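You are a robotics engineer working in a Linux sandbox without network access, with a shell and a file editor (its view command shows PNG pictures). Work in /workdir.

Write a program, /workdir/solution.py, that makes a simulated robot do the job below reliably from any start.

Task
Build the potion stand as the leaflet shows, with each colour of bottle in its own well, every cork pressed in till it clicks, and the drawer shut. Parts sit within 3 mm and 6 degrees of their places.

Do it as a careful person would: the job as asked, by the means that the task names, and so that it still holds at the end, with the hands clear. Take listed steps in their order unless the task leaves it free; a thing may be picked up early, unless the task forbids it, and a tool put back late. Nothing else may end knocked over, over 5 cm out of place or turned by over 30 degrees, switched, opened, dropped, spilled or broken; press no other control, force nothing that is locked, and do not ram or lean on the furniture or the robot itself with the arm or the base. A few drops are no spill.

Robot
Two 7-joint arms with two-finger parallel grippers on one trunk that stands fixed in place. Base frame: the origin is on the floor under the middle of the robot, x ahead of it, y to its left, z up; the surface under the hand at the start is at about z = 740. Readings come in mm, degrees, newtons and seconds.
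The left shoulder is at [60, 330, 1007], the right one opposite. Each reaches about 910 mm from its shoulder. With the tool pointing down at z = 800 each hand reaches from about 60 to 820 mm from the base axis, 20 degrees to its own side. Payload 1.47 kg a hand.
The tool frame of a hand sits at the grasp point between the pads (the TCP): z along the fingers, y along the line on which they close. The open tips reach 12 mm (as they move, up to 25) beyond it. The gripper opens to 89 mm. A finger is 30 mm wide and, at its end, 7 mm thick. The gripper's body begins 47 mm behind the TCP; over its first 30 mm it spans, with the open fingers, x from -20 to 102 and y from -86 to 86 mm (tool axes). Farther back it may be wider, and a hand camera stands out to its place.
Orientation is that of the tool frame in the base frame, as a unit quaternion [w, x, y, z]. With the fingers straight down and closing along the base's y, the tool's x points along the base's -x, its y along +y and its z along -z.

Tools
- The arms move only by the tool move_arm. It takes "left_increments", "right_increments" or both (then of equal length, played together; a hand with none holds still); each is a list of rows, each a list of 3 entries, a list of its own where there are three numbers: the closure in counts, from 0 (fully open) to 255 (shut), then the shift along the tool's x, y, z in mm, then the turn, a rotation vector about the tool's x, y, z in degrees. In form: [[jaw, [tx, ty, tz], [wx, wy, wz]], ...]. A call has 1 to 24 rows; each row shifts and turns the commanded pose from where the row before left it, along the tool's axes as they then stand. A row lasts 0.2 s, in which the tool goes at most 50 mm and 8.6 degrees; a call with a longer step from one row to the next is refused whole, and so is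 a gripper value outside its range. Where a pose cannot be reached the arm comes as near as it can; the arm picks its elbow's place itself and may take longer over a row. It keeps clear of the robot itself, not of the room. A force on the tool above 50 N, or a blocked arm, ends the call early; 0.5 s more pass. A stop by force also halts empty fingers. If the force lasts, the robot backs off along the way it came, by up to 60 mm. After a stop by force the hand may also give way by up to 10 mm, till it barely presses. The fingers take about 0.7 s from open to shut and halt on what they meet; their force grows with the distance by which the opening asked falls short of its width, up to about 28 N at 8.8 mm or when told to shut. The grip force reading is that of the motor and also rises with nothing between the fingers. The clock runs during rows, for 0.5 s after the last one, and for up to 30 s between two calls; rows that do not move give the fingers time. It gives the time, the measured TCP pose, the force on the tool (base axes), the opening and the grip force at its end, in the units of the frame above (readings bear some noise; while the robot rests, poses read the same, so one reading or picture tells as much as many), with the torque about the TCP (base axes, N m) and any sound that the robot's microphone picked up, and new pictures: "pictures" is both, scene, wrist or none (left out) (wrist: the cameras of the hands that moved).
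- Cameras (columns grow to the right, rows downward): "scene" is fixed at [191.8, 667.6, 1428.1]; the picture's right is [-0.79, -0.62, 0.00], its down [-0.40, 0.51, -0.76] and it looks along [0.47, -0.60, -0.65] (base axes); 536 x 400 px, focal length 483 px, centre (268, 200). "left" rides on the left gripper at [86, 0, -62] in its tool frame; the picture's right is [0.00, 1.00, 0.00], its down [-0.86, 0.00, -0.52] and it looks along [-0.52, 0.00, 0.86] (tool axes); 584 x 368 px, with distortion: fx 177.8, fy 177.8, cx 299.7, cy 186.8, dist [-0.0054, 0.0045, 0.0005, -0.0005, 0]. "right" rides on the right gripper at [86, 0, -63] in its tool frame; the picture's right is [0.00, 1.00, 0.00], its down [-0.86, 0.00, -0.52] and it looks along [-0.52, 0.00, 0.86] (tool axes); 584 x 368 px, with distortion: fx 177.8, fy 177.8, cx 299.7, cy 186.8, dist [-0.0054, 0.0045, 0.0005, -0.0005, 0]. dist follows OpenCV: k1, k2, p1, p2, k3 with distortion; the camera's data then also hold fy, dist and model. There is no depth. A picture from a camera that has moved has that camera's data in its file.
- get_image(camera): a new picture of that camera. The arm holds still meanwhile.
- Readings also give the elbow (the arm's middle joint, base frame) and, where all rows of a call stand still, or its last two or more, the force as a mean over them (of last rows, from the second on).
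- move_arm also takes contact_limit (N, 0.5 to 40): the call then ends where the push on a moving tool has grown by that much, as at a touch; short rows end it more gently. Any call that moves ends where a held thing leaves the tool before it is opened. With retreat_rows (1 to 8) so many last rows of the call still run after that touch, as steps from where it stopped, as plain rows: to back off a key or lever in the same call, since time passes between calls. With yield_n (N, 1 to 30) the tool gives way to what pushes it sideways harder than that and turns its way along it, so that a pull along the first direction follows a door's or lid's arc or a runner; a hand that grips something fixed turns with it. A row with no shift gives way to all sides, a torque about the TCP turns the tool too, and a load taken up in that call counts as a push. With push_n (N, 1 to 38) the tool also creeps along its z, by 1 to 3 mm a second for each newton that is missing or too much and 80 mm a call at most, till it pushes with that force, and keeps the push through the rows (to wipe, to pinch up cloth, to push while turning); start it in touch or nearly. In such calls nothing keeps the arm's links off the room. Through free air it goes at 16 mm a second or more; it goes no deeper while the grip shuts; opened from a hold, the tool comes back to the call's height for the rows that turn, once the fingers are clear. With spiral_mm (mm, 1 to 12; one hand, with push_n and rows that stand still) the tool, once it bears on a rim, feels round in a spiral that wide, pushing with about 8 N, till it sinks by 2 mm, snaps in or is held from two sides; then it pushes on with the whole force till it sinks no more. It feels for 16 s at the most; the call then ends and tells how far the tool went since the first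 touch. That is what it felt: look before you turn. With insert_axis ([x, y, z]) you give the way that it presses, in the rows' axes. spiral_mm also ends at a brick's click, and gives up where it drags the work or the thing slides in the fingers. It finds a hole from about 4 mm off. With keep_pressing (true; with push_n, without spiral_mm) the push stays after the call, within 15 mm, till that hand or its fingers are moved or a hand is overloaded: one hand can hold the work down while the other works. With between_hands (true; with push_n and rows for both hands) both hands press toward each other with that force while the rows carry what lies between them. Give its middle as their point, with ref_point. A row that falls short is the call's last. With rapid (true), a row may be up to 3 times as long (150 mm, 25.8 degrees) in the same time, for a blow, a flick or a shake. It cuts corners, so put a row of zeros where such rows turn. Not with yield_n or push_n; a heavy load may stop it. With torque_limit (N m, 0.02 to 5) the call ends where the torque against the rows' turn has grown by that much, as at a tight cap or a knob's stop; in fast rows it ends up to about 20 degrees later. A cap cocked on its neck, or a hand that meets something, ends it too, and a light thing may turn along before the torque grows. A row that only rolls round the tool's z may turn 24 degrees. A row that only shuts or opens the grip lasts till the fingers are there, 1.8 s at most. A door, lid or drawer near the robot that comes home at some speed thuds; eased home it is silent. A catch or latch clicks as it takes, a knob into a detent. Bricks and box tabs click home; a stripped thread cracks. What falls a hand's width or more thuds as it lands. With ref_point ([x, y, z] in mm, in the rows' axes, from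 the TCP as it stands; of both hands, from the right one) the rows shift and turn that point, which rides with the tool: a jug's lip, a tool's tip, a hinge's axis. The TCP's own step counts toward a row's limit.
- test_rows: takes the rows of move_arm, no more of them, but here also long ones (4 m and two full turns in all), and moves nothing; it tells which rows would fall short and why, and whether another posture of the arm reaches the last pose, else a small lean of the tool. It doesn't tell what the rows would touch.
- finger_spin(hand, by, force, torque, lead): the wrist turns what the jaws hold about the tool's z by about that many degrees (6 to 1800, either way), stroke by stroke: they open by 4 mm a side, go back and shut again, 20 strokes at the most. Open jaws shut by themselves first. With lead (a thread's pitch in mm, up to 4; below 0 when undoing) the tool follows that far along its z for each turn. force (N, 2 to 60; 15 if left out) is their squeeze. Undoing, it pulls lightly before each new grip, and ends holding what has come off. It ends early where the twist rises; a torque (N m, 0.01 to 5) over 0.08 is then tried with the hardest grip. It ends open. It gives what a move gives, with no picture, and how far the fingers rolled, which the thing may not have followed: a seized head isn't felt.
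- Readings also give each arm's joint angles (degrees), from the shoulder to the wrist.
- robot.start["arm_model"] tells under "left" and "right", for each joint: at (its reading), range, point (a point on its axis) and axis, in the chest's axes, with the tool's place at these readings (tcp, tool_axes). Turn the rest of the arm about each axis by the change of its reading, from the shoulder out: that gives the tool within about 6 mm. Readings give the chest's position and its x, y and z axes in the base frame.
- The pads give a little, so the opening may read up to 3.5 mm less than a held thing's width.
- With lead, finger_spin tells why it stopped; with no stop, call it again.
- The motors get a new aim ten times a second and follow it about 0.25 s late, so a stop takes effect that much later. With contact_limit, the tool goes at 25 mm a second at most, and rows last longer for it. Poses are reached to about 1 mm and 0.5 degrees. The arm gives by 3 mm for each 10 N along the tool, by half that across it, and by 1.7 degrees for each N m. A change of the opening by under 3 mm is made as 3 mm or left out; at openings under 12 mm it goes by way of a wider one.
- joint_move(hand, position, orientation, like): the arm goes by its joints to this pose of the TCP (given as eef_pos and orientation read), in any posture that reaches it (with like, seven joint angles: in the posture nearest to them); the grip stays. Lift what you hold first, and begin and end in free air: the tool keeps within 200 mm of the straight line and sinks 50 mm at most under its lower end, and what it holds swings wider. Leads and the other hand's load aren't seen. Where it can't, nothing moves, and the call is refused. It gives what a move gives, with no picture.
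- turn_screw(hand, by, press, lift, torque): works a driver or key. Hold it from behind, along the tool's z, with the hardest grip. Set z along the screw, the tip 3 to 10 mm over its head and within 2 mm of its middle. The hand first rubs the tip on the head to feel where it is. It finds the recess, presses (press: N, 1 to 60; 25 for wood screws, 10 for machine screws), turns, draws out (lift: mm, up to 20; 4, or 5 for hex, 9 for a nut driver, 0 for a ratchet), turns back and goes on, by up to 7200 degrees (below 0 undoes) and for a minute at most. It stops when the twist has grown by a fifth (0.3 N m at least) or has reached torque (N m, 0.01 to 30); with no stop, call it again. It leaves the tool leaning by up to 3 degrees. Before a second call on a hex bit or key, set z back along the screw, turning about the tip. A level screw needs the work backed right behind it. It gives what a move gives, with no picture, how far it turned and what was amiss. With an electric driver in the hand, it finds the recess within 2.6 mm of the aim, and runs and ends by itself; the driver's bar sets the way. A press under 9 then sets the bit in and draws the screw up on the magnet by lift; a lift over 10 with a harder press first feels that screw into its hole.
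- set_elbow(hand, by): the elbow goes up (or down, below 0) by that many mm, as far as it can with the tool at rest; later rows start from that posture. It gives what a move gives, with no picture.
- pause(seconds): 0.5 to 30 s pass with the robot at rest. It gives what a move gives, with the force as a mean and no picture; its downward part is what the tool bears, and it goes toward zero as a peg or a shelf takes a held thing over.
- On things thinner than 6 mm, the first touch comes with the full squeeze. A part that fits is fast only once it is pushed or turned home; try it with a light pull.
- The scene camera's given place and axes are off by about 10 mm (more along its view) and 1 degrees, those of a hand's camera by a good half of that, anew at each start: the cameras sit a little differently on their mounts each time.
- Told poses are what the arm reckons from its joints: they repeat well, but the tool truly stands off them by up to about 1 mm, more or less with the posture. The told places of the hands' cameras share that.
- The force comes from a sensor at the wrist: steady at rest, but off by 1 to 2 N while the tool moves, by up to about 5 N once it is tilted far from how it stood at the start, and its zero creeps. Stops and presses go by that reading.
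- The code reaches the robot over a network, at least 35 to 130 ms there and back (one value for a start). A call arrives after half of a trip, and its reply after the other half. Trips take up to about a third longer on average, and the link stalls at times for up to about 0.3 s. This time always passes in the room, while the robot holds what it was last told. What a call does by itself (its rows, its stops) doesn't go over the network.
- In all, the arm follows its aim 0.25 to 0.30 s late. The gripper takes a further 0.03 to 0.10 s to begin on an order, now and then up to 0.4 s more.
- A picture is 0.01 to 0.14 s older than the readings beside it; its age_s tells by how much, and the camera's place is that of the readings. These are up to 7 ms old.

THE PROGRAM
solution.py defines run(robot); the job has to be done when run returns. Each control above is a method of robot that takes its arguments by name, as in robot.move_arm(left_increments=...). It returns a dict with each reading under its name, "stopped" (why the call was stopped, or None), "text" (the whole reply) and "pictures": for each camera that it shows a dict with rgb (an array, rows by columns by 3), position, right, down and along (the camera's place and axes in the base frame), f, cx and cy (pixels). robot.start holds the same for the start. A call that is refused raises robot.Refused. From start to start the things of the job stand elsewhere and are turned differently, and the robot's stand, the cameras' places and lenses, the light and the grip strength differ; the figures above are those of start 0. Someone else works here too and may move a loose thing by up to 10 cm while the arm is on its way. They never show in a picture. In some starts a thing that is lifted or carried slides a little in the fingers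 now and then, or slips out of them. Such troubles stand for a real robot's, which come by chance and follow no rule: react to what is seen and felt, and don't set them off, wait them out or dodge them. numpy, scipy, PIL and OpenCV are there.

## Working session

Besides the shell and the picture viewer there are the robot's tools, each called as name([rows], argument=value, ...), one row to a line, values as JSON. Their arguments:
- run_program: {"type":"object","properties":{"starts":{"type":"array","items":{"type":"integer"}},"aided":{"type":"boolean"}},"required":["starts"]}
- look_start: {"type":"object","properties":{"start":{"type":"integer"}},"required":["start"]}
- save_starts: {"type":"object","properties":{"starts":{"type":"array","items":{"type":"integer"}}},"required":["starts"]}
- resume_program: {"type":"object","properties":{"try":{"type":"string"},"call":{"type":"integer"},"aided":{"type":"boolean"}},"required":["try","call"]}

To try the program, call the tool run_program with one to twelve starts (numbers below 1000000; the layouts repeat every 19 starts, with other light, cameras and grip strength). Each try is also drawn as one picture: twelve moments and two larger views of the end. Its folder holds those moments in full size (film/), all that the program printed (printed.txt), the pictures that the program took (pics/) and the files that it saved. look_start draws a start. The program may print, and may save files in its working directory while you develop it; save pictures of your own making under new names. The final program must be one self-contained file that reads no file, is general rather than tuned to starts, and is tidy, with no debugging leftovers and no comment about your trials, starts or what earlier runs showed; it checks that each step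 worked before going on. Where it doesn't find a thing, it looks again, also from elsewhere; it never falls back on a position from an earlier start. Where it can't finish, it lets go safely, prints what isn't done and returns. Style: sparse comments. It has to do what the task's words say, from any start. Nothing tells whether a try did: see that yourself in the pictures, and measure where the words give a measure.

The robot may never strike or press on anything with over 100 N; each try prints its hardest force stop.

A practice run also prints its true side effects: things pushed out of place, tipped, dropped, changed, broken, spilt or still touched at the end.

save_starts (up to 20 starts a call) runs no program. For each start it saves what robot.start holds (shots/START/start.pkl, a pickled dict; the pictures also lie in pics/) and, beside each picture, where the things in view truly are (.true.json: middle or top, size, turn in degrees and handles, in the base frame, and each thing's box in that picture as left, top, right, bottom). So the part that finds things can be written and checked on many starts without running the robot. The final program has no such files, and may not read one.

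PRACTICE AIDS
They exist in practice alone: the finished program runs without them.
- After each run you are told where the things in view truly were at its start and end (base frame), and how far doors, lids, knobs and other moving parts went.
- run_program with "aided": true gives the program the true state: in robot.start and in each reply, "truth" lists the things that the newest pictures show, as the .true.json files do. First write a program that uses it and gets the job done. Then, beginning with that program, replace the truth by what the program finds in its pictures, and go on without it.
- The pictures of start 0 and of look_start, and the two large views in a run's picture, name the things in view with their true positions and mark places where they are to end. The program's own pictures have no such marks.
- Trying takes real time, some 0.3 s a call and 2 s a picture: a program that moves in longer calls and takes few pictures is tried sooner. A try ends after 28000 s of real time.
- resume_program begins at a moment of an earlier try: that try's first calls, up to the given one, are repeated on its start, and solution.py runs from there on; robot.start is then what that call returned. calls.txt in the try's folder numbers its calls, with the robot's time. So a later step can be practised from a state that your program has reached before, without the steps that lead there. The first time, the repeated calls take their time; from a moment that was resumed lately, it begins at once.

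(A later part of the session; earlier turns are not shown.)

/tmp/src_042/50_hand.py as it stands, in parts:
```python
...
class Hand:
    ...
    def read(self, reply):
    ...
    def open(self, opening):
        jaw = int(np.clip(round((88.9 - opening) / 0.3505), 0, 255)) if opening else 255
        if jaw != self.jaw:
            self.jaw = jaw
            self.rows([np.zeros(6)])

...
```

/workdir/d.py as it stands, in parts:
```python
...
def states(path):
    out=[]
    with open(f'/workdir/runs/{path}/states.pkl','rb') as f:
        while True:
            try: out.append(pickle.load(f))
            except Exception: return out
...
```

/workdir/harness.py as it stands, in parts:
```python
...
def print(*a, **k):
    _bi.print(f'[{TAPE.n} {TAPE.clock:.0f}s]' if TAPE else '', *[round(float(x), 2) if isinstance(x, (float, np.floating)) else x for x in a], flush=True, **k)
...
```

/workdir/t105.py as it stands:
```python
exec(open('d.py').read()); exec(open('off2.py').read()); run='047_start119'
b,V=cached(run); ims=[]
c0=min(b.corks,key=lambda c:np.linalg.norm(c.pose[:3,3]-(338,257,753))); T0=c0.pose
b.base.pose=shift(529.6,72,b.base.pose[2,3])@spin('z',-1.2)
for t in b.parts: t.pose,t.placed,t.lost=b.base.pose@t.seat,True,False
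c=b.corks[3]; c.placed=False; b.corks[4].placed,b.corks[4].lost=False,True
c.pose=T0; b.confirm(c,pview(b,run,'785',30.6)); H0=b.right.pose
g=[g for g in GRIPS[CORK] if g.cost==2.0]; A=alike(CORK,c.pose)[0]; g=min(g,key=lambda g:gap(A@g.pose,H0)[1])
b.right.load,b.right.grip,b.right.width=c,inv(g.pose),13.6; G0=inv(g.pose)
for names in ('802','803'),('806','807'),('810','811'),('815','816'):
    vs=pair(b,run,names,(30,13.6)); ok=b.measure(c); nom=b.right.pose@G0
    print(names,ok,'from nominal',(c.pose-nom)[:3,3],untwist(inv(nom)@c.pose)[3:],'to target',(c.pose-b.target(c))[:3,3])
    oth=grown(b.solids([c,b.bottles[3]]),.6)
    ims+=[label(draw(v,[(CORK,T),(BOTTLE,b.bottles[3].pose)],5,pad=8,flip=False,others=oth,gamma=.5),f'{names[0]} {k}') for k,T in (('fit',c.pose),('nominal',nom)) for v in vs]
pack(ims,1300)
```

```bash
cd /workdir && cat mk.sh dev.py ed.py && cat src/50_hand.py | sed -n 1,170p
```

```text
#!/bin/sh
cd /workdir; if [ "$1" = final ]; then cat src/*.py | grep -v -E '^ *log\(|# DEV' > solution.py; else cat src/*.py harness.py > solution.py; [ -n "$1" ] && echo "{\"try\":\"$1\",\"call\":$2}" > devcfg.json; fi; python -m py_compile solution.py
import glob,pickle,json,time,sys
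for _f in sorted(glob.glob('/workdir/src/*.py')): exec(compile(open(_f).read(),_f,'exec'))
np.set_printoptions(precision=2,suppress=True,linewidth=170)
def draw(view,items,scale=3,crop=True,gamma=0.7,others=None,reach=1.5,pad=25,flip=True):
    im=(255*(np.clip(view.image,0,255)/255)**gamma).astype(np.uint8)[:,:,::-1]
    im=cv2.resize(im,None,fx=scale,fy=scale,interpolation=cv2.INTER_CUBIC); U=[]
    for k,(sh,T) in enumerate(items):
        o=joined(*[placed(grown(s.boxes,.6),t) for j,(s,t) in enumerate(items) if j!=k],*([] if others is None else [others]))
        P,uv,n,b,l=view.outline(sh,T,o)
        if not len(P): continue
        off,st=view.edges(uv,n,b,reach); U.append(uv)
        for p,a,s in zip(uv,off,st):
            cv2.circle(im,tuple(np.rint(((p+.5)*scale-.5)*16).astype(int)),16 if scale>2 else 10,(0,255,0) if s>.2 and abs(a)<.5 else (0,255,255) if s>.2 else (0,0,255),-1,cv2.LINE_AA,4)
    if crop and U:
        U=np.concatenate(U); a=(np.maximum(U.min(0)-pad,0)*scale).astype(int); b=((U.max(0)+pad)*scale).astype(int); im=im[a[1]:b[1],a[0]:b[0]]
    return np.ascontiguousarray(im[::-1,::-1] if flip and view.size[0]==584 else im)
def pack(ims,W=1900,name='/workdir/v/a.png'):
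    out=np.zeros((9000,W,3),np.uint8); x=y=h=0
    for im in ims:
        im=im[:,:W]
        if x+im.shape[1]>W: x=0;y+=h+4;h=0
        out[y:y+im.shape[0],x:x+im.shape[1]]=im; x+=im.shape[1]+4; h=max(h,im.shape[0])
    cv2.imwrite(name,out[:y+h])
def label(im,t): cv2.putText(im,str(t),(3,14),0,0.5,(0,0,255),1); return im
def sub(f,a,b,n=1):
    s=open(f).read(); assert s.count(a)>=1,(f,a); assert n==0 or s.count(a)==n,(f,a,s.count(a)); open(f,'w').write(s.replace(a,b))
K,S,V,KIT,H,W,F,HU,P,B=['/workdir/src/'+x for x in ('10_kin.py','20_shape.py','30_view.py','40_kit.py','50_hand.py','60_world.py','70_find.py','72_hunt.py','75_plan.py','80_build.py')]


# ---------------------------------------------------------------- the hands

class Trouble(Exception):
    """A step didn't work; it may be tried again."""


class Hand:
    def __init__(self, robot, side):
        self.robot, self.side, self.chain = robot, side, Chain(robot.start, side)
        self.mount = Unknown([7, 7, 7, 0.7, 0.7, 0.7])
        self.jaw, self.load, self.grip, self.width, self.seats = 0, None, None, 0.0, True
        self.white, self.failures, self.clicks = None, [], 0
        self.read(robot.start)
        self.aimed, self.picture = self.pose, robot.start["pictures"][side]
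        self.camera = inv(self.pose) @ camera_pose(self.picture)
        x, y, z = self.chain.points[0]
        self.body = joined(box(span(x, 72), span(y, 72), (0, z + 70)), drum(150, (0, z + 150), shift(x, -y)),
                           box((-300, 30), span(0, 80), (0, z + 800)))

    def read(self, reply):
        w, x, y, z = reply[self.side + "_orientation"]
        self.pose = frame(reply[self.side + "_eef_pos"], Rotation.from_quat([x, y, z, w]).as_matrix())
        self.q = np.array(reply[self.side + "_joint angles"], float)
        self.force = np.array(reply[self.side + "_wrist_force"], float)
        self.opening = reply[self.side + "_opening"]
        self.stopped = reply["stopped"]
        self.clicks += any(line.startswith("heard") and ("snap" in line or "click" in line)
                           for line in reply["text"].splitlines())
        self.text = reply["text"]  # DEV
        if self.load:
            self.load.pose = self.pose @ self.grip
            if self.opening < max(self.width - 4.5, 0.3 * self.width):
                self.slipped()

    def slipped(self):
        """The fingers have given: when they come to rest, they tell if they still hold the part."""
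        thing = self.let_go()
        self.call("pause", seconds=1)
        self.aimed, thing.lost = self.pose, self.opening < 0.9
        if thing.lost:
            raise Trouble(f"the {thing.name} slipped out of the {self.side} hand")
        self.take(thing, False)
        raise Trouble(f"the {thing.name} turned in the {self.side} hand")

    def call(self, tool, **arguments):
        try:
            self.read(getattr(self.robot, tool)(**arguments))
        except self.robot.Refused as refusal:
            raise Trouble(f"{tool} was refused: {refusal}") from None

    def take(self, thing, seats):
        self.load, self.grip, self.width, self.seats = thing, inv(self.pose) @ thing.pose, self.opening, seats

    def failed_near(self, pose):
        return sum(max(gap(pose, T)) < 25 for T in self.failures)

    def let_go(self):
        thing, self.load = self.load, None
        return thing

    def lower(self):
        """Lets the held part go where it first touches something below."""
        self.line(moved(self.aimed, -400 * UP), 4, contact_limit=3)
        self.let_go()
        self.open(self.opening + 10)
        self.line(self.aimed @ shift(z=-45), 10)

    def snapshot(self):
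        self.picture = self.robot.get_image(camera=self.side)["pictures"][self.side]
        return self.picture

    def rows(self, steps, **options):
        rows = [[self.jaw, s[:3].tolist(), s[3:].tolist()] for s in steps]
        self.call("move_arm", **{self.side + "_increments": rows}, **options)

    def line(self, goal, pace=30.0, **options):
        """Straight to a pose; False if something stopped the hand."""
        start = self.aimed
        distance, angle = gap(start, goal)
        n = int(max(distance / pace, angle / 7)) + 1
        poses = [blend(start, goal, i / n) for i in range(n + 1)]
        steps = [untwist(inv(a) @ b) for a, b in zip(poses, poses[1:])]
        for i in range(0, n, 24):
            self.aimed = poses[min(n, i + 24)]
            self.rows(steps[i:i + 24], **options)
            if self.stopped:
                way = goal[:3, 3] - start[:3, 3]
                self.aimed = blend(start, goal, (self.pose[:3, 3] - start[:3, 3]) @ way / (way @ way + 1e-9))
                break
        self.aimed = blend(self.aimed, self.pose, 1 if max(gap(self.aimed, self.pose)) > 4 else 0.2)
        return not self.stopped

    def go(self, goal, pace=30.0, **options):
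        if not self.line(goal, pace, **options) or max(gap(self.pose, goal)) > 5:
            raise Trouble(f"the {self.side} hand didn't get to its place ({self.stopped or 'out of reach'})")

    def swing(self, goal, q, halvings=2):
        """By the joints; where the arm finds no way, by halves, and the shortest of them straight."""
        x, y, z, w = Rotation.from_matrix(goal[:3, :3]).as_quat().tolist()
        try:
            self.read(self.robot.joint_move(hand=self.side, position=goal[:3, 3].tolist(), orientation=[w, x, y, z],
                                            like=q.tolist()))
        except self.robot.Refused:
            log("REFUSED", self.side, halvings, self.q, q)
            if halvings and np.abs(q - self.q).max() > 12:
                middle = (self.q + q) / 2
                self.swing(self.chain.forward(middle)[0][0], middle, halvings - 1)
                self.swing(goal, q, halvings - 1)
            else:
                self.go(goal)
            return
        self.aimed = self.pose if self.stopped else goal
        if self.stopped:
            raise Trouble(f"the {self.side} arm was stopped on its way ({self.stopped})")

    def press(self, way, most):
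        """Pushes ever harder along a way, giving to the sides, till a step after a click; then draws back."""
        R, sunk, idle, clicks = self.aimed[:3, :3], np.zeros(3), self.force, self.clicks
        push, aside = 0.0, np.zeros(3)
        for _ in range(20):
            clicked = self.clicks > clicks
            step = way * np.clip((most - push) / 2, 0.6, 3.5) + np.clip(0.2 * aside, -1, 1)
            self.rows([np.r_[step @ R, 0, 0, 0]])
            push, sunk = (idle - self.force) @ way, sunk + step
            aside = self.force - idle + push * way
            log("press", self.pose[:3, 3] - self.aimed[:3, 3], self.force, self.clicks - clicks)
            if clicked or self.stopped or push > most - 0.5:
                break
        if not self.stopped:
            self.rows([np.r_[-sunk @ R / 8, 0, 0, 0]] * 8)
        self.aimed = self.pose

    def pinches(self, boxes):
        """Whether both pads bear on these solids, give or take a little to either side."""
        pad = patch(span(0, 14), (tip_reach(self.width) - 40, tip_reach(self.width) - 1), 2)[:, (0, 2, 1)]
        return any(all(point_gaps(carry(self.pose, pad + (0, y, 0)), boxes).min() < 0
                       for y in span(aside, max(0.0, self.width / 2 - 1.8))) for aside in (0, -1.5, 1.5))

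    def open(self, opening):
        jaw = int(np.clip(round((88.9 - opening) / 0.3505), 0, 255)) if opening else 255
        if jaw != self.jaw:
            self.jaw = jaw
            self.rows([np.zeros(6)])

    def boxes(self, opening=None, narrowest=None):
        return joined(finger_boxes(self.opening if opening is None else opening, narrowest), grown(WRIST, 3))

    def loaded(self, *poses):
        """The hand with its load; at the given poses also with the load slid down in the fingers."""
        holds = [self.grip] + [inv(T) @ shift(z=-25) @ T @ self.grip for T in poses] if self.load else []
        return joined(self.boxes(), *[placed(self.load.shape.boxes, hold) for hold in holds])

    def links(self, q):
        """Centres and radii of balls that cover the arm, for rows of joint angles."""
        _, P, axes = self.chain.forward(q)
        balls = [(P[:, 0] + (P[:, 2] - P[:, 0]) * t, 75) for t in (0.4, 0.7, 1)]
        balls += [(P[:, 3] + (P[:, 4] - P[:, 3]) * t, 85 - 25 * t) for t in np.linspace(0, 1, 6)]
        balls += [(P[:, 4] + axes[:, 5] * k, 55) for k in (-45, 45)]
        return np.stack([c for c, _ in balls], 1), np.array([r for _, r in balls])

    def solid(self, q=None):
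        """The whole arm as boxes in the base frame."""
        centres, radii = self.links(self.q if q is None else q)
        balls = [box(*[span(v, 0.8 * r) for v in c]) for c, r in zip(centres[0], radii)]
        return joined(placed(self.boxes(), self.pose if q is None else self.chain.forward(q)[0][0]), *balls)

    def own_blockers(self, pose):
        return placed(joined(grown(finger_boxes(self.opening), 1.2), PALM), pose)
```

```bash
cd /workdir && cat src/60_world.py | sed -n 1,140p; sed -n 1,90p src/75_plan.py; OMP_NUM_THREADS=1 python t105.py
```

```text
# ---------------------------------------------------------------- the work place, and moving about in it

LIFTS = ((0, 0, 0), (0, 0, 50), (0, 0, 110), (-70, 0, 60), (-40, 0, 180), (-110, 0, 250))


def patch(x, y, step, z=0.0):
    """A level grid of points."""
    lines = [np.linspace(a, b, int((b - a) / step) + 1) for a, b in (x, y)]
    return np.stack(np.meshgrid(*lines, [z], indexing="ij"), -1).reshape(-1, 3)


class Thing:
    """A part; its seat is its pose in the finished stand, where it mates with its hosts over some depth."""

    def __init__(self, name, shape, tint=None, seat=np.eye(4), hosts=(), depth=0.0):
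        self.name, self.shape, self.tint = name, shape, tint
        self.seat, self.hosts, self.depth = seat, hosts, depth
        self.pose, self.lost, self.placed, self.done = None, True, False, False
        self.tries = self.moves = 0

    def boxes(self):
        return placed(self.shape.boxes, self.pose)


class World:
    def __init__(self, robot):
        self.robot = robot
        self.left, self.right = self.hands = Hand(robot, "left"), Hand(robot, "right")
        self.board = Thing("board", BOARD)
        self.things, self.doubted = [self.board], []

    def other(self, hand):
        return self.right if hand is self.left else self.left

    def height(self, p):
        """The height of the mat or the table under a point."""
        x, y, _ = carry(inv(self.board.pose), p)
        (x0, x1), (y0, y1) = MAT_SPAN
        return self.board.pose[2, 3] - (0 if x0 < x < x1 and y0 < y < y1 else MAT_THICKNESS)

    def doubts(self, pose):
        """How often something was thought to be at this place, and then wasn't seen or felt there."""
        return sum(gap(T, pose)[0] < 8 for T in self.doubted)

    def headroom(self):
        """How high something may stand that isn't known of."""
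        return max([32] + [np.ptp(corners(t.shape.boxes)[:, 2]) for t in self.things if t.lost and t.pose is not None])

    def solids(self, ignore=()):
        return joined(*[t.boxes() for t in self.things if not t.lost and t not in ignore])

    def nudgeable(self, thing):
        """The loose corks that a bigger thing may have pushed aside in falling."""
        return [t for t in self.things if t.shape is CORK and thing.shape is not CORK and not t.placed and not t.lost]

    def obstacles(self, ignore=()):
        ground = joined(box(*MAT_SPAN, (-50, 0)), box(span(0, 1500), span(0, 1500), (-300, -MAT_THICKNESS)))
        return joined(self.solids(ignore), placed(ground, self.board.pose))

    @staticmethod
    def clearance(hand, q, boxes, obstacles, poses=None):
        """The least gap between obstacles and an arm that carries these boxes through rows of joint angles."""
        poses = hand.chain.forward(q)[0] if poses is None else poses
        (centres, radii), obstacles = hand.links(q), joined(obstacles, hand.body)
        arm = (point_gaps(centres[:, 4:].reshape(-1, 3), obstacles).min(1).reshape(len(centres), -1) - radii[4:]).min()
        return min(arm - 8, box_gap(joined(*[placed(boxes, T) for T in poses]), obstacles))

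    @staticmethod
    def straight(hand, q, start, goal, boxes, obstacles, margin):
        """The joint angles at the end of a straight move, or None if it is blocked or out of reach."""
        distance, angle = gap(start, goal)
        poses = np.array([blend(start, goal, t) for t in np.linspace(0, 1, int(max(distance / 12, angle / 5)) + 2)])
        Q, ok = hand.chain.solve(poses, np.tile(q, (len(poses), 1)), margin=4)
        smooth = ok.all() and np.abs(np.diff(Q, axis=0)).max() < 14 and hand.chain.strain(Q).max() < 6
        return Q[-1] if smooth and World.clearance(hand, Q, boxes, obstacles, poses) >= margin else None

    @staticmethod
    def swings(hand, q0, q1):
        """A move by the joints, cut into short legs: on a long one the arm picks its own way."""
        Q = np.linspace(q0, q1, int(np.abs(q1 - q0).max() / 50) + 2)[1:]
        return list(zip(hand.chain.forward(Q)[0], Q))

    def roam(self, hand, ends, boxes, obstacles):
        """Joint angles from one end to the other, through two random trees; None if these don't meet.

        The hand strays from the box between its ends only as far as it has to."""
        rng = np.random.default_rng(len(hand.failures))
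        rooms = np.array([self.clearance(hand, q, boxes, obstacles) - 1 for q in ends])
        low, high = np.sort(hand.chain.forward(ends)[0][:, :3, 3], axis=0)

        def reach(a, b):
            for Q in np.linspace(a, b, 3 * int(np.abs(b - a).max() / 7 + 1) + 1)[1:].reshape(-1, 3, 7):
                wanted = min(18, (rooms + 0.5 * np.abs(Q[:, None] - ends).max(2).min(0)).min())
                poses = hand.chain.forward(Q)[0]
                strayed = np.maximum(low - poses[:, :3, 3], poses[:, :3, 3] - high).max()
                if strayed > 60 + 2 * k or self.clearance(hand, Q, boxes, obstacles, poses) < wanted:
                    break
                a = Q[-1]
            return a

        trees = [[[q]] for q in ends]
        for k in range(400):
            noise = rng.normal(size=7) * (30, 25, 12, 20, 35, 35, 40) * min(1, 0.3 + k / 150)
            target = ends[0] + rng.random() * (ends[1] - ends[0]) + noise
            target = np.clip(target, hand.chain.low + 12, hand.chain.high - 12)
            for tree in trees[::1 if k % 2 else -1]:
                branch = min(tree, key=lambda b: np.linalg.norm(b[-1] - target))
                target = reach(branch[-1], target)
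                tree.append(branch + [target])
            rest, path = trees[0][-1] + trees[1][-1][::-1], [ends[0]]
            if np.allclose(trees[0][-1][-1], trees[1][-1][-1]):
                while len(rest) > 1:
                    cuts = (i for i in range(len(rest) - 1, 1, -1) if np.allclose(reach(rest[0], rest[i]), rest[i]))
                    rest = rest[next(cuts, 1):]
                    path.append(rest[0])
                return path
        return None

    def route(self, hand, goal, q, roaming=True):
        """Legs to a pose, or None; straight ones have no joint angles."""
        firm, boxes = hand.loaded(), hand.loaded(hand.pose, goal)
        obstacles = joined(self.obstacles([hand.load]), grown(self.other(hand).solid(), 4))
        ends = [(hand.pose, hand.q), (goal, q)]
        margins = [min(4, self.clearance(hand, at, firm, obstacles, [T]) - 0.5) for T, at in ends]
        if margins[1] < -4:
            return None
        if gap(hand.pose, goal)[0] < 150 and np.abs(q - hand.q).max() < 30:
            if self.straight(hand, hand.q, hand.pose, goal, boxes, obstacles, min(margins)) is not None:
                return [(goal, None)]

        @cache
        def raised(end, lift):
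            (T, at), carried = ends[end], boxes if lift[0] else firm
            return self.straight(hand, at, T, moved(T, lift), carried, obstacles, margins[end]) if any(lift) else at

        def legs(a, path, b):
            middle = [leg for p, r in zip(path, path[1:]) for leg in self.swings(hand, p, r)][:-1]
            up, down = [(moved(hand.pose, a), None)] * any(a), [(goal, None)] * any(b)


# ---------------------------------------------------------------- choosing grips

class Grip:
    """A way to hold a part: the fingertips' frame in the part's, the width there, and how little it is liked."""

    def __init__(self, tips, width, cost, seats):
        self.pose, self.width, self.cost, self.seats = tips @ shift(z=-tip_reach(width)), width, cost, seats

    def swept(self, hand, spare):
        """The room that a hand takes in coming and going, in the part's frame."""
        return joined(*[placed(hand.boxes(self.width + spare, self.width), self.pose @ shift(z=-d)) for d in (0, 45)])


def grips(point, heading, pitch, width, cost=0.0, seats=True, swivel=0):
    """A grip, with the camera to either side. Those that can't seat a part serve to set it down elsewhere."""
    tips = shift(*point) @ aim(heading, pitch)
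    return [Grip(tips @ spin("z", swivel + a), width, cost, seats) for a in (0, 180)]


def cork_grips(pitch, cost):
    """The finger's corner stays just off the top that the cork lies on, and its end crosses the head's underside."""
    x = min(0.0, 5.6 - 15 * np.cos(np.radians(pitch))) if pitch > 25 else 0.0
    return grips((x, 0, 1.0 + x * np.tan(np.radians(pitch))), 0, pitch, 14.6, cost)


def askew(shape, heading, pitch, aside, depth):
    """Grips on a lying cork or bottle from any side; it is held aside of the pads' middle, at some depth."""
    T = shift(z=4) @ spin("x", heading)
    across = carry(inv(T), corners(shape.boxes))[:, 1]
    tips = T @ shift(y=(across.min() + across.max()) / 2) @ aim(0, 90 - pitch) @ shift(aside, 0, depth)
    return [Grip(tips @ spin("z", a), np.ptp(across), 3 + pitch / 30, False) for a in (0, 180)]


def side_on(point, depth, heading, width, swivel, cost=0.0):
    """Grips from two opposite faces, the tips going to some depth past a point; for parts that have fallen over."""
    return [g for a in (heading, heading + 180)
            for g in grips(carry(frame(point) @ spin("z", a), (depth, 0, 0)), a, 90, width, cost, False, swivel)]


SHELF_GRIPS = ([g for z, pitch in product((-4.5, 1.5), (0, -15, 15, -30, 30))
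                for g in grips((0, 0, z), 90, pitch, 38.2, abs(pitch) / 30 + 0.4 * (z > 0))]
               + [g for y, pitch in ((0, 0), (22, 0), (22, 15)) for g in grips((0, y, 3), 90, pitch, 38.2, 2)]
               + [g for y in (-45, 45) for g in side_on((0, y, 5.3), 5, 0, 9.4, 90)]
               + [g for y, (z, pitch) in product((25, 45, 62), ((1, 0), (9.5, 180)))
                  for g in grips((0, y, z), 90, pitch, 38.2, abs(y - 45) / 40, seats=False)])
GRIPS = {
    SIDE: [g for x, z, pitch, cost in ((6, 54.5, 25, 0), (10, 52, 40, 0.5), (12, 52, 55, 1), (-20, 19, 50, 3))
           for g in grips((x, 0, z), 0, pitch, 5.7, cost)] + grips((42.5, 0, 128), 0, 0, 5.7, 1, seats=False)
    + side_on((22, 0, 54), 3.3, 90, 55.5, 0) + side_on((-30, 0, 19.15), 3.3, 90, 53.3, 90, 0.5)
    + side_on((42.5, 0, 108), 3.3, 90, 14.6, 0) + side_on((42.5, 0, 135), 3.3, 90, 14.6, 0, 1),
    LOWER_SHELF: SHELF_GRIPS,
    UPPER_SHELF: SHELF_GRIPS,
    SIGN: [g for y, pitch in product((0, -20, 20), range(-60, 61, 12))
           for g in grips((0, y, 16), 90, pitch, 3, abs(pitch) / 50 + abs(y) / 40)]
    + [g for y, pitch in ((-40, 24), (40, -24)) for g in grips((0, y, 14), 90, pitch, 3, 1.5)]
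    + [g for k, (y, width) in product((-1, 1), ((8, 40.2), (22, 40), (36, 38.1), (69, 26)))
       for g in side_on((0, k * y, width / 2), 2.1, 0, width, 90)],
    DRAWER: [g for y, z, pitch in product((-25, 25), (7.5, 14), (0, -15, 15)) if z > 10 or not pitch
             for g in grips((-21, y, z), 90, pitch, 3.8, abs(pitch) / 30 + z / 4)]
    + [g for y in (-36, 36) for g in side_on((0, y, 15.85), 0, 0, 31.7, 90)
       + grips((0, y, 16), 90, 180, 45.8, seats=False) + grips((0, y, 14), 90, 0, 45.8, 0.5, seats=False)
       + grips((21, y, 14), 90, 0, 3.8, 1, seats=False)],
    BOTTLE: [g for pitch, cost in ((0, 0.2), (20, 0), (45, 0.3), (60, 0.8))
             for g in grips((0, 0, 18 + pitch / 25), 0, pitch, 23.2, cost)]
    + grips((9, 0, 24), 0, 90, 23.2, 2) + grips((4.5, 0, 16), 0, 90, 23.2, 3, seats=False),
    CORK: [g for pitch, cost in ((0, 0), (20, 0), (35, 0.4), (45, 0), (60, 0.3)) for g in cork_grips(pitch, cost)]
    + grips((5.6, 0, 16.5), 0, 90, 14.6, 2.0)
    + [g for z in (10, 4.5) for g in grips((-8, 0, z), 0, 180, 14.6, 1.0, seats=False)]
    + grips((5.6, 0, 6), 0, 90, 14.6, seats=False)
    + [g for y in (-9, 9) for g in grips((5.6, y, 2.15), 0, 90, 20.7, 1.0, seats=False, swivel=90)],
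}
GRIPS = {shape: [g for g in found if box_gap(placed(WRIST, g.pose), shape.boxes) > 3] for shape, found in GRIPS.items()}
ASKEW = {CORK: [g for heading, hold in product(range(0, 360, 20), ((0, 8, 5.6), (25, 10.9, 4.1), (45, 11.2, 3.9)))
                for g in askew(CORK, heading, *hold)],
         BOTTLE: [g for heading, hold in product((90, 270), ((0, 0, 9), (0, 8, 9), (25, 6, 6.5), (45, 8, 6.5)))
                  for g in askew(BOTTLE, heading, *hold)]}
TOUCHES = [Grip(aim(heading, pitch) @ shift(x=-edge) @ spin("z", a), 0, pitch / 15, False)
           for heading, pitch in product(range(0, 360, 20), (0, 25, 45, 60))
           for a, edge in (((0, 15), (180, 15), (90, 7), (270, 7)) if pitch else [(0, 0)])]
PUSHES = {
    DRAWER: [g for a in (20, 35, 50) for g in
             grips(carry(shift(-36.7, 0, 16.2) @ aim(0, a), (15, 0, 0)), 0, a, 0, abs(a - 35) / 30)],
    CORK: [g for a in (0, 12, 24, 36) for g in
           grips(carry(shift(z=12.5) @ aim(0, a), (-14.5 * (a > 0), 0, 0)), 0, a, 0, a / 20)],
}


def alike(shape, pose):
confirm 0.67 33 [-0.2  0.4 -0.  -0.1 -0.1  0.8]
  part [56 55 54 35 34 42 34]
measure 0.68 1259 0.57 45 [-0.2 -0.2  0.2  0.  -0.   0.1] [-0.5  0.3 -0.1 -0.  -3.2 -0.5]
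 ('802', '803') True from nominal [-1.09 -0.43 -0.64] [-0.48  3.21 -0.04] to target [-0.78  0.   37.2 ]
  part [53 64 64 63 48  0 48]
measure 0.68 1403 0.65 49 [-0.2 -0.2  0.2  0.  -0.   0. ] [-5.   0.2  4.6 -0.  -2.7  0.2]
 ('806', '807') True from nominal [ 2.88 -0.63 -5.63] [-0.31  5.87 -0.06] to target [4.09 0.79 7.57]
  part [50 47 46 39 60 63  0]
measure 0.68 1359 0.52 51 [ 0.1 -0.1  0.2  0.  -0.   0. ] [-0.3  0.   0.1 -0.   0.2  0. ]
 ('810', '811') True from nominal [ 3.42 -0.7  -5.67] [-0.31  5.72 -0.06] to target [-0.12 -0.29 11.73]
  part [56 64 62 58 54 50  0]
measure 0.69 1380 0.65 44 [-0.  -0.1  0.4  0.   0.   0.1] [-1.   0.1  0.8 -0.   1.4  0.1]
 ('815', '816') True from nominal [ 4.9  -0.77 -6.35] [-0.25  4.32 -0.09] to target [1.44 0.36 2.6 ]
```

View /workdir/v/a.png

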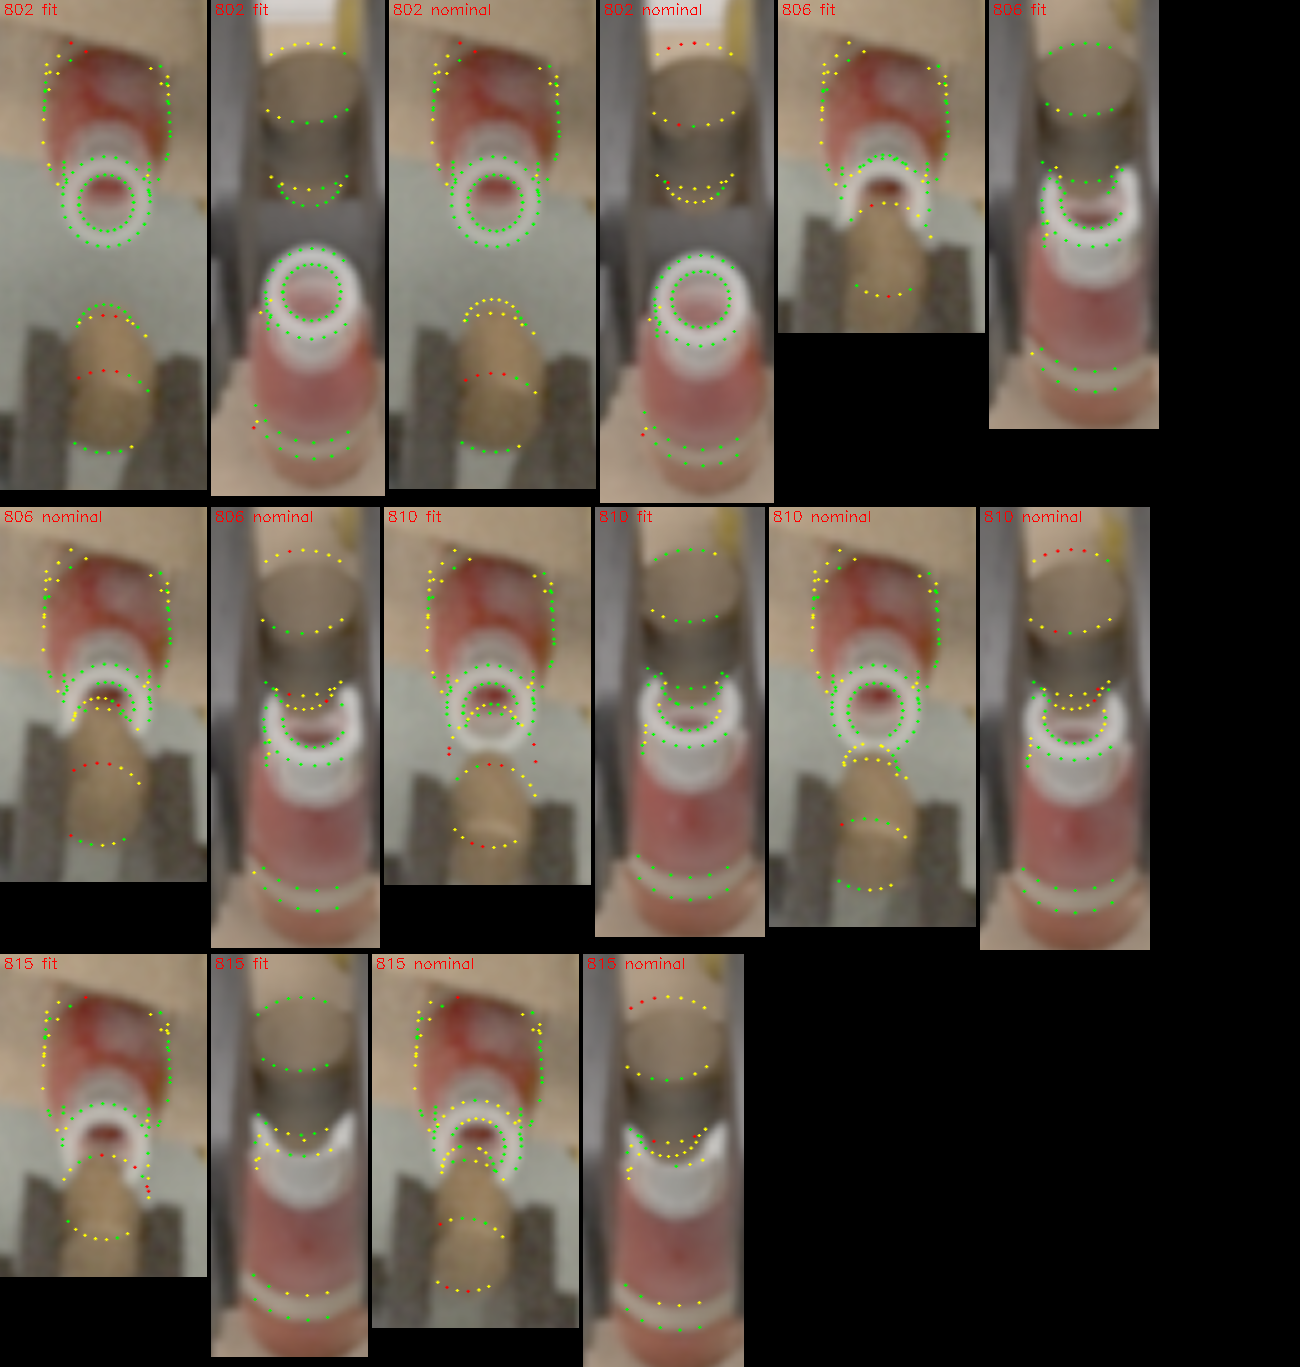

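```bash
cd /workdir && cat > t106.py <<'EOF'
exec(open('d.py').read()); exec(open('off2.py').read())
import glob
runs=sorted(os.path.basename(os.path.dirname(p)) for p in glob.glob('runs/*/states.pkl'))
tot={}
for r in runs:
    S=[s for s in states(r) if s['kind']=='measure' and 'cork' in (s['thing'] or '')]
    held=[s for s in S if any(h[4]==s['thing'] for h in s['hands'])]
    tot[r]=(len(held),len(S)-len(held))
print(tot)
EOF
OMP_NUM_THREADS=1 python t106.py; sed -n 1,200p harness.py | grep -n "states" ; sed -n 140,256p src/60_world.py; sed -n 90,200p src/75_plan.py
```

```text
 {'016_start1': (0, 0), '016_start4': (0, 0), '017_start1': (17, 0), '017_start2': (0, 0), '017_start3': (13, 0), '017_start4': (15, 0), '018_start2': (0, 0), '018_start4': (16, 8), '019_start10': (0, 0), '019_start2': (0, 0), '019_start6': (20, 8), '020_start0': (21, 0), '020_start2': (15, 0), '020_start3': (8, 0), '020_start5': (10, 0), '020_start7': (9, 0), '020_start8': (16, 0), '024_start1': (0, 0), '024_start11': (0, 0), '024_start12': (0, 0), '024_start13': (0, 0), '024_start14': (0, 0), '024_start15': (0, 0), '024_start16': (0, 0), '024_start17': (0, 0), '024_start18': (0, 0), '024_start9': (0, 0), '025_start1': (16, 0), '025_start11': (21, 0), '025_start12': (18, 0), '025_start13': (0, 0), '025_start14': (12, 0), '025_start15': (19, 0), '025_start9': (0, 0), '026_start22': (19, 0), '026_start24': (17, 0), '026_start28': (20, 0), '026_start32': (18, 0), '026_start33': (16, 0), '026_start35': (18, 0), '026_start36': (15, 0), '026_start37': (22, 0), '027_start19': (15, 0), '027_start21': (13, 0), '027_start23': (17, 0), '027_start25': (17, 0), '027_start26': (17, 0), '027_start27': (16, 0), '027_start29': (13, 0), '027_start52': (18, 0), '028_start1': (13, 0), '028_start12': (13, 0), '028_start16':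 (16, 0), '028_start19': (16, 0), '028_start21': (16, 0), '028_start29': (17, 0), '028_start5': (19, 0), '028_start9': (18, 3), '029_start38': (0, 0), '029_start39': (0, 0), '029_start40': (0, 0), '029_start41': (0, 0), '029_start42': (18, 0), '029_start43': (0, 0), '029_start44': (16, 0), '029_start45': (16, 0), '030_start46': (16, 0), '030_start47': (17, 0), '030_start48': (16, 0), '030_start49': (17, 0), '030_start50': (17, 0), '030_start51': (18, 0), '030_start53': (18, 0), '030_start54': (16, 0), '032_start60': (18, 0), '032_start63': (16, 0), '032_start64': (17, 0), '032_start65': (20, 0), '032_start66': (18, 0), '032_start67': (18, 0), '032_start68': (18, 0), '032_start69': (17, 0), '033_start70': (20, 0), '033_start71': (17, 0), '033_start72': (16, 0), '033_start73': (16, 0), '033_start74': (16, 0), '033_start75': (17, 0), '033_start76': (17, 0), '033_start77': (15, 0), '037_start88': (20, 0), '039_start100': (18, 0), '039_start101': (18, 0), '039_start94': (15, 0), '039_start95': (18, 0), '039_start96': (18, 0), '039_start97': (15, 0), '039_start98': (17, 0), '039_start99': (16, 0)}
85:        with open('states.pkl', 'ab') as f:
            up, down = [(moved(hand.pose, a), None)] * any(a), [(goal, None)] * any(b)
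            return up + middle + [(moved(goal, b), path[-1])] + down

        wary = joined(obstacles, box(span(0, 900), span(0, 900), (-50, self.headroom()), self.board.pose))
        for a, b in sorted(product(LIFTS, LIFTS), key=lambda p: np.abs(p).sum()):
            p, r = raised(0, a), raised(1, b)
            if p is not None and r is not None:
                if self.clearance(hand, np.linspace(p, r, int(np.abs(r - p).max() / 3) + 2), boxes, wary) >= 18:
                    return legs(a, [p, r], b)
        a, b = (LIFTS[bool(self.clearance(hand, at, boxes, wary) < 20 and raised(end, LIFTS[1]) is not None)]
                for end, (_, at) in enumerate(ends))
        stops = np.array([raised(0, a), raised(1, b)])
        heeded = wary if self.clearance(hand, stops, boxes, wary) > 4 else obstacles
        path = roaming and self.roam(hand, stops, boxes, heeded)
        log("roam", hand.side, roaming, path and len(path))
        return legs(a, path, b) if path else None

    def travel(self, hand, goal, q, may_park=True):
        legs = self.route(hand, goal, q, not may_park)
        for movers in ([self.other(hand)], [hand, self.other(hand)]) if may_park else ():
            if legs is None:
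                self.park(*movers)
                legs = self.route(hand, goal, q)
        if legs is None:
            raise Trouble(f"no clear way for the {hand.side} hand")
        for pose, at in legs:
            hand.go(pose) if at is None else hand.swing(pose, at)
        if at is not None:
            hand.call("pause", seconds=0.5)

    def make_room(self, hand, q):
        """Parks the other arm if it is near this one at any of these rows of joint angles."""
        other = self.other(hand)
        if self.clearance(hand, np.array(q), hand.loaded(), other.solid()) < 12:
            self.park(other)

    def park(self, *hands):
        """Takes hands to their own sides, out of each other's way, if there is a way."""
        for hand in hands:
            x, y, z = hand.chain.points[0]
            place = shift(x + 170, y * 1.7, z + 80)
            options = [(place @ aim(a), q) for a in range(0, 360, 45) for q in hand.chain.postures(place @ aim(a))[:1]]
            if gap(hand.pose, place)[0] > 10:
                pose, q = min(options, key=lambda o: hand.chain.strain(o[1]) + np.abs(o[1] - hand.q).max() / 200)
                with suppress(Trouble):
                    self.travel(hand, pose, q, may_park=False)

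    def lens(self, hand, pose, other_q=None):
        blockers = joined(hand.own_blockers(pose), self.other(hand).solid(other_q))
        return Lens(hand.picture, pose @ hand.camera, hand.mount, blockers)

    def view(self, hand, picture):
        return View(picture, hand.mount, joined(hand.own_blockers(hand.pose), grown(self.other(hand).solid(), 1)))

    def look(self, hand):
        """A new view from a hand; the mat in it tells what white looks like."""
        view = self.view(hand, hand.snapshot())
        P = carry(self.board.pose, patch((-190, 110), span(0, 350), 20))
        u, v = np.rint(view.project(P[view.shows(P + UP, self.solids())])).astype(int).T
        if hand.white is None or len(u) > 150:
            hand.white = np.median(view.image[v, u] if len(u) > 20 else view.image.reshape(-1, 3), 0)
        view.white = hand.white
        return view

    def reachable(self, hand, pose, margin=20.0, obstacles=None):
        """Joint angles for an empty hand at a pose, clear of everything; else None."""
        obstacles = self.obstacles() if obstacles is None else obstacles
        if box_gap(placed(hand.boxes(), pose), obstacles) >= margin:
            for q in hand.chain.postures(pose)[:3]:
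                if hand.chain.strain(q) < 4 and self.clearance(hand, q, hand.boxes(), obstacles) >= margin:
                    return q
        return None

    @staticmethod
    def viewpoints(hand, point, obstacles, margin):
        """Poses within reach from which a hand's camera has a point in the free part of its picture."""
        poses = [frame(point) @ aim(heading, slope) @ spin("z", roll) @ shift(z=-distance) @ spin("y", aside)
                 @ frame(-hand.camera[:3, 3]) for heading, slope, roll, distance, aside in
                 product(range(0, 360, 24), (35, 55, 72), (0, 90, 180, 270), (140, 185, 250), (0, 22))]
        return [T for T in poses if 280 < np.linalg.norm(carry(T, (0, 0, -279)) - hand.chain.points[0]) < 690
                and T[2, 2] < -0.2 and box_gap(placed(hand.boxes(), T), obstacles, margin) >= margin]

    def survey(self, points, times=2.0):
        """Yields views from above till each of these points on the table has been seen well enough."""
        low, high = points.min(0), points.max(0)
        places = patch((low[0] - 40, high[0]), (low[1], high[1]), 75, self.board.pose[2, 3])
        options, lowest = [], max(150, self.headroom() + 48)
        for hand, p, height, swung in product(self.hands, places, (lowest, lowest + 65), (-60, 0, 60)):
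            x, y, _ = p - hand.chain.points[0]
            pose = frame(p + height * UP) @ aim(np.degrees(np.arctan2(y, x)) + swung, -8)
            across = -p[1] * np.sign(hand.chain.points[0, 1])
            if 280 < np.hypot(x, y) < 720 and across < 110 and box_gap(placed(hand.boxes(), pose), self.solids()) > 20:
                lens = Lens(hand.picture, pose @ hand.camera, hand.mount, hand.own_blockers(pose))
                eye = lens.pose[:3, 3]
                near = np.clip((400 - np.linalg.norm(points - eye, axis=1)) / 160, 0, 1)
                near[near > 0] *= lens.shows(points[near > 0] + 8 * UP, self.solids(), 12)
                options.append((hand, pose, eye, near))
        need, hand = np.full(len(points), times), None

        def gain(option):
            return np.minimum(option[3], need).mean() * (1 if option[0] is hand else 0.6)

        while options and need.mean() > 0.03 * times:
            options.sort(key=gain)
            if gain(options[-1]) < 0.012:
                break
            mover, pose, eye, near = options.pop()
            q = self.reachable(mover, pose)
            if q is not None:
                if hand not in (None, mover):
                    self.park(hand)
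                hand = mover
                with suppress(Trouble):
                    self.travel(hand, pose, q)
                    need = np.maximum(need - near, 0)
                    options = [o for o in options if np.linalg.norm(o[2] - eye) > 70]
                    yield self.look(hand)
def alike(shape, pose):
    """The poses in which a part is the same as in this one, as far as a grip can use them."""
    if shape in ROUND and abs(pose[2, 2]) < 0.7:
        axis = unit(pose[:3, 2] * (1, 1, abs(pose[2, 2]) > 0.1))
        y = unit(np.cross(UP, axis))
        return [frame(pose[:3, 3], np.c_[np.cross(y, axis), y, axis])]
    step = 20 if shape in ROUND else 180 if shape in SHELVES else 360
    return [pose @ spin("z", a) for a in range(0, 360, step)]


class Stance:
    """A hand on a part at some place: the loaded hand comes or goes along way, the open one along its fingers."""

    def __init__(self, hand, grip, at, way, obstacles, spares, rises=(0,)):
        self.hand, self.grip, self.at, self.way, self.obstacles = hand, grip, at, way, obstacles
        self.cost = np.inf
        reach = np.linalg.norm(carry(at @ grip.pose, (0, 0, -279)) - hand.chain.points[0])
        for rise, spare in product(rises, spares) if 200 < reach < 735 else ():
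            self.pose, self.opening = moved(at @ grip.pose, rise * UP), grip.width + spare
            self.room = box_gap(placed(hand.boxes(self.opening, grip.width), self.pose), obstacles, 8)
            if self.room > 0.9:
                self.off, self.rise = self.pose @ shift(z=-45), rise
                self.cost = grip.cost / 2 + abs(reach - 480) / 250 + 0.5 / self.room + 4 / spare + rise / 3
                self.cost += (12 - box_gap(placed(WRIST, self.pose), obstacles, 12)) / 6
                self.cost += 1.5 * hand.failed_near(self.pose) + self.blind()
                break

    def blind(self):
        """Whether something stands between the hand's camera and its fingertips."""
        eye = carry(self.pose, self.hand.camera[:3, 3])
        sight = carry(self.pose, (0, 0, tip_reach(self.grip.width))) - eye
        return bool(first_hit(eye, unit(sight)[None], self.obstacles)[0] < np.linalg.norm(sight))

    @cached_property
    def q(self):
        """Joint angles on the part, off it with open fingers, and along the way with the load; or None."""
        hand, margin = self.hand, min(self.room, 2) - 0.5
        for q in hand.chain.postures(self.pose)[:3]:
            ends = [World.straight(hand, q, self.pose, end, hand.boxes(opening), self.obstacles, margin)
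                    for end, opening in ((self.off, self.opening), (moved(self.pose, self.way), self.grip.width))]
            if hand.chain.strain(q) < 3.5 and not any(end is None for end in ends):
                return q, *ends
        return None

    @property
    def strain(self):
        return self.hand.chain.strain(self.q).max()


def stances(hand, grip, shape, pose, *rest):
    """A grip's stances on a part, the best first; a shelf is rather not turned end for end."""
    found = [Stance(hand, grip, at, *rest) for at in alike(shape, pose)]
    if shape in SHELVES:
        found[1].cost += 3
    return sorted([s for s in found if s.cost < np.inf], key=lambda s: s.cost)


def pick_ups(hand, grip, shape, pose, obstacles):
    return stances(hand, grip, shape, pose, 26 * UP, obstacles, (16, 9, 5), (0, 1, 2.2))


def best_stance(options, enough=2):
    """The easiest of the first few stances that the arm can really take, with its cost."""
    able = islice((s for s in sorted(options, key=lambda s: s.cost) if s.cost < np.inf and s.q is not None), enough)
    return min([(s.cost + s.strain / 2, s) for s in able], key=lambda c: c[0], default=(np.inf, None))


class Transfer:
    """The best hand and grip to take a part from one pose to another; pick is None if there is none."""

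    def __init__(self, holds, shape, start, goal, way, before, after):
        options = []
        for hand, grip in holds:
            picks = pick_ups(hand, grip, shape, start, before)
            puts = stances(hand, grip, shape, goal, way, after, (9, 4)) if picks else []
            if puts:
                options.append((picks[0].cost + puts[0].cost, picks, puts))
        self.pick, self.put, self.cost = None, None, np.inf
        for least, picks, puts in sorted(options, key=lambda o: o[0]):
            if least < self.cost - 0.6:
                cost, pick = best_stance(picks[:8])
                more, put = best_stance(puts[:8] if pick else [])
                if cost + more < self.cost:
                    self.cost, self.pick, self.put = cost + more, pick, put


def meeting(giver, hold, taker, grip, ground, obstacles):
    """The easiest stances of two hands on the same part in free air between the arms, or None."""
    turns, middle = Rotation.random(400, 0).as_matrix(), (hold.pose + grip.pose)[:3, 3] / 2
    places = [giver.chain.points[0] * (1, 0, 0) + (x, 0, ground + z) for x in (290, 380) for z in (200, 290)]
    poses = np.array([frame(p - R @ middle, R) for p in places for R in turns])
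    awkward = poses[:, 2, 3] / 3
    for hand, g in (giver, hold), (taker, grip):
        wrist, shoulder = (poses @ g.pose @ shift(z=-279))[:, :3, 3], hand.chain.points[0]
        awkward = awkward + np.abs(np.linalg.norm(wrist - shoulder, axis=1) - 430)
        awkward += 2 * np.maximum(0, 120 - wrist[:, 1] * np.sign(shoulder[1]))
        awkward += 2 * np.maximum(0, ground + 260 - wrist[:, 2])

    def pairs():
        for at in poses[np.argsort(awkward)[:80]]:
            give = Stance(giver, hold, at, np.zeros(3), obstacles, [9])
            take = Stance(taker, grip, at, np.zeros(3), obstacles, [12])
            if (give.cost + take.cost < np.inf and give.q is not None and take.q is not None
                    and World.clearance(taker, np.array(take.q), taker.boxes(take.opening), giver.solid(give.q[0])) > 4
                    and World.clearance(giver, give.q[0], placed(giver.load.shape.boxes, giver.grip), obstacles) > 20):
                yield give, take

    return min(islice(pairs(), 4), key=lambda pair: sum(s.cost + s.strain for s in pair), default=None)
```

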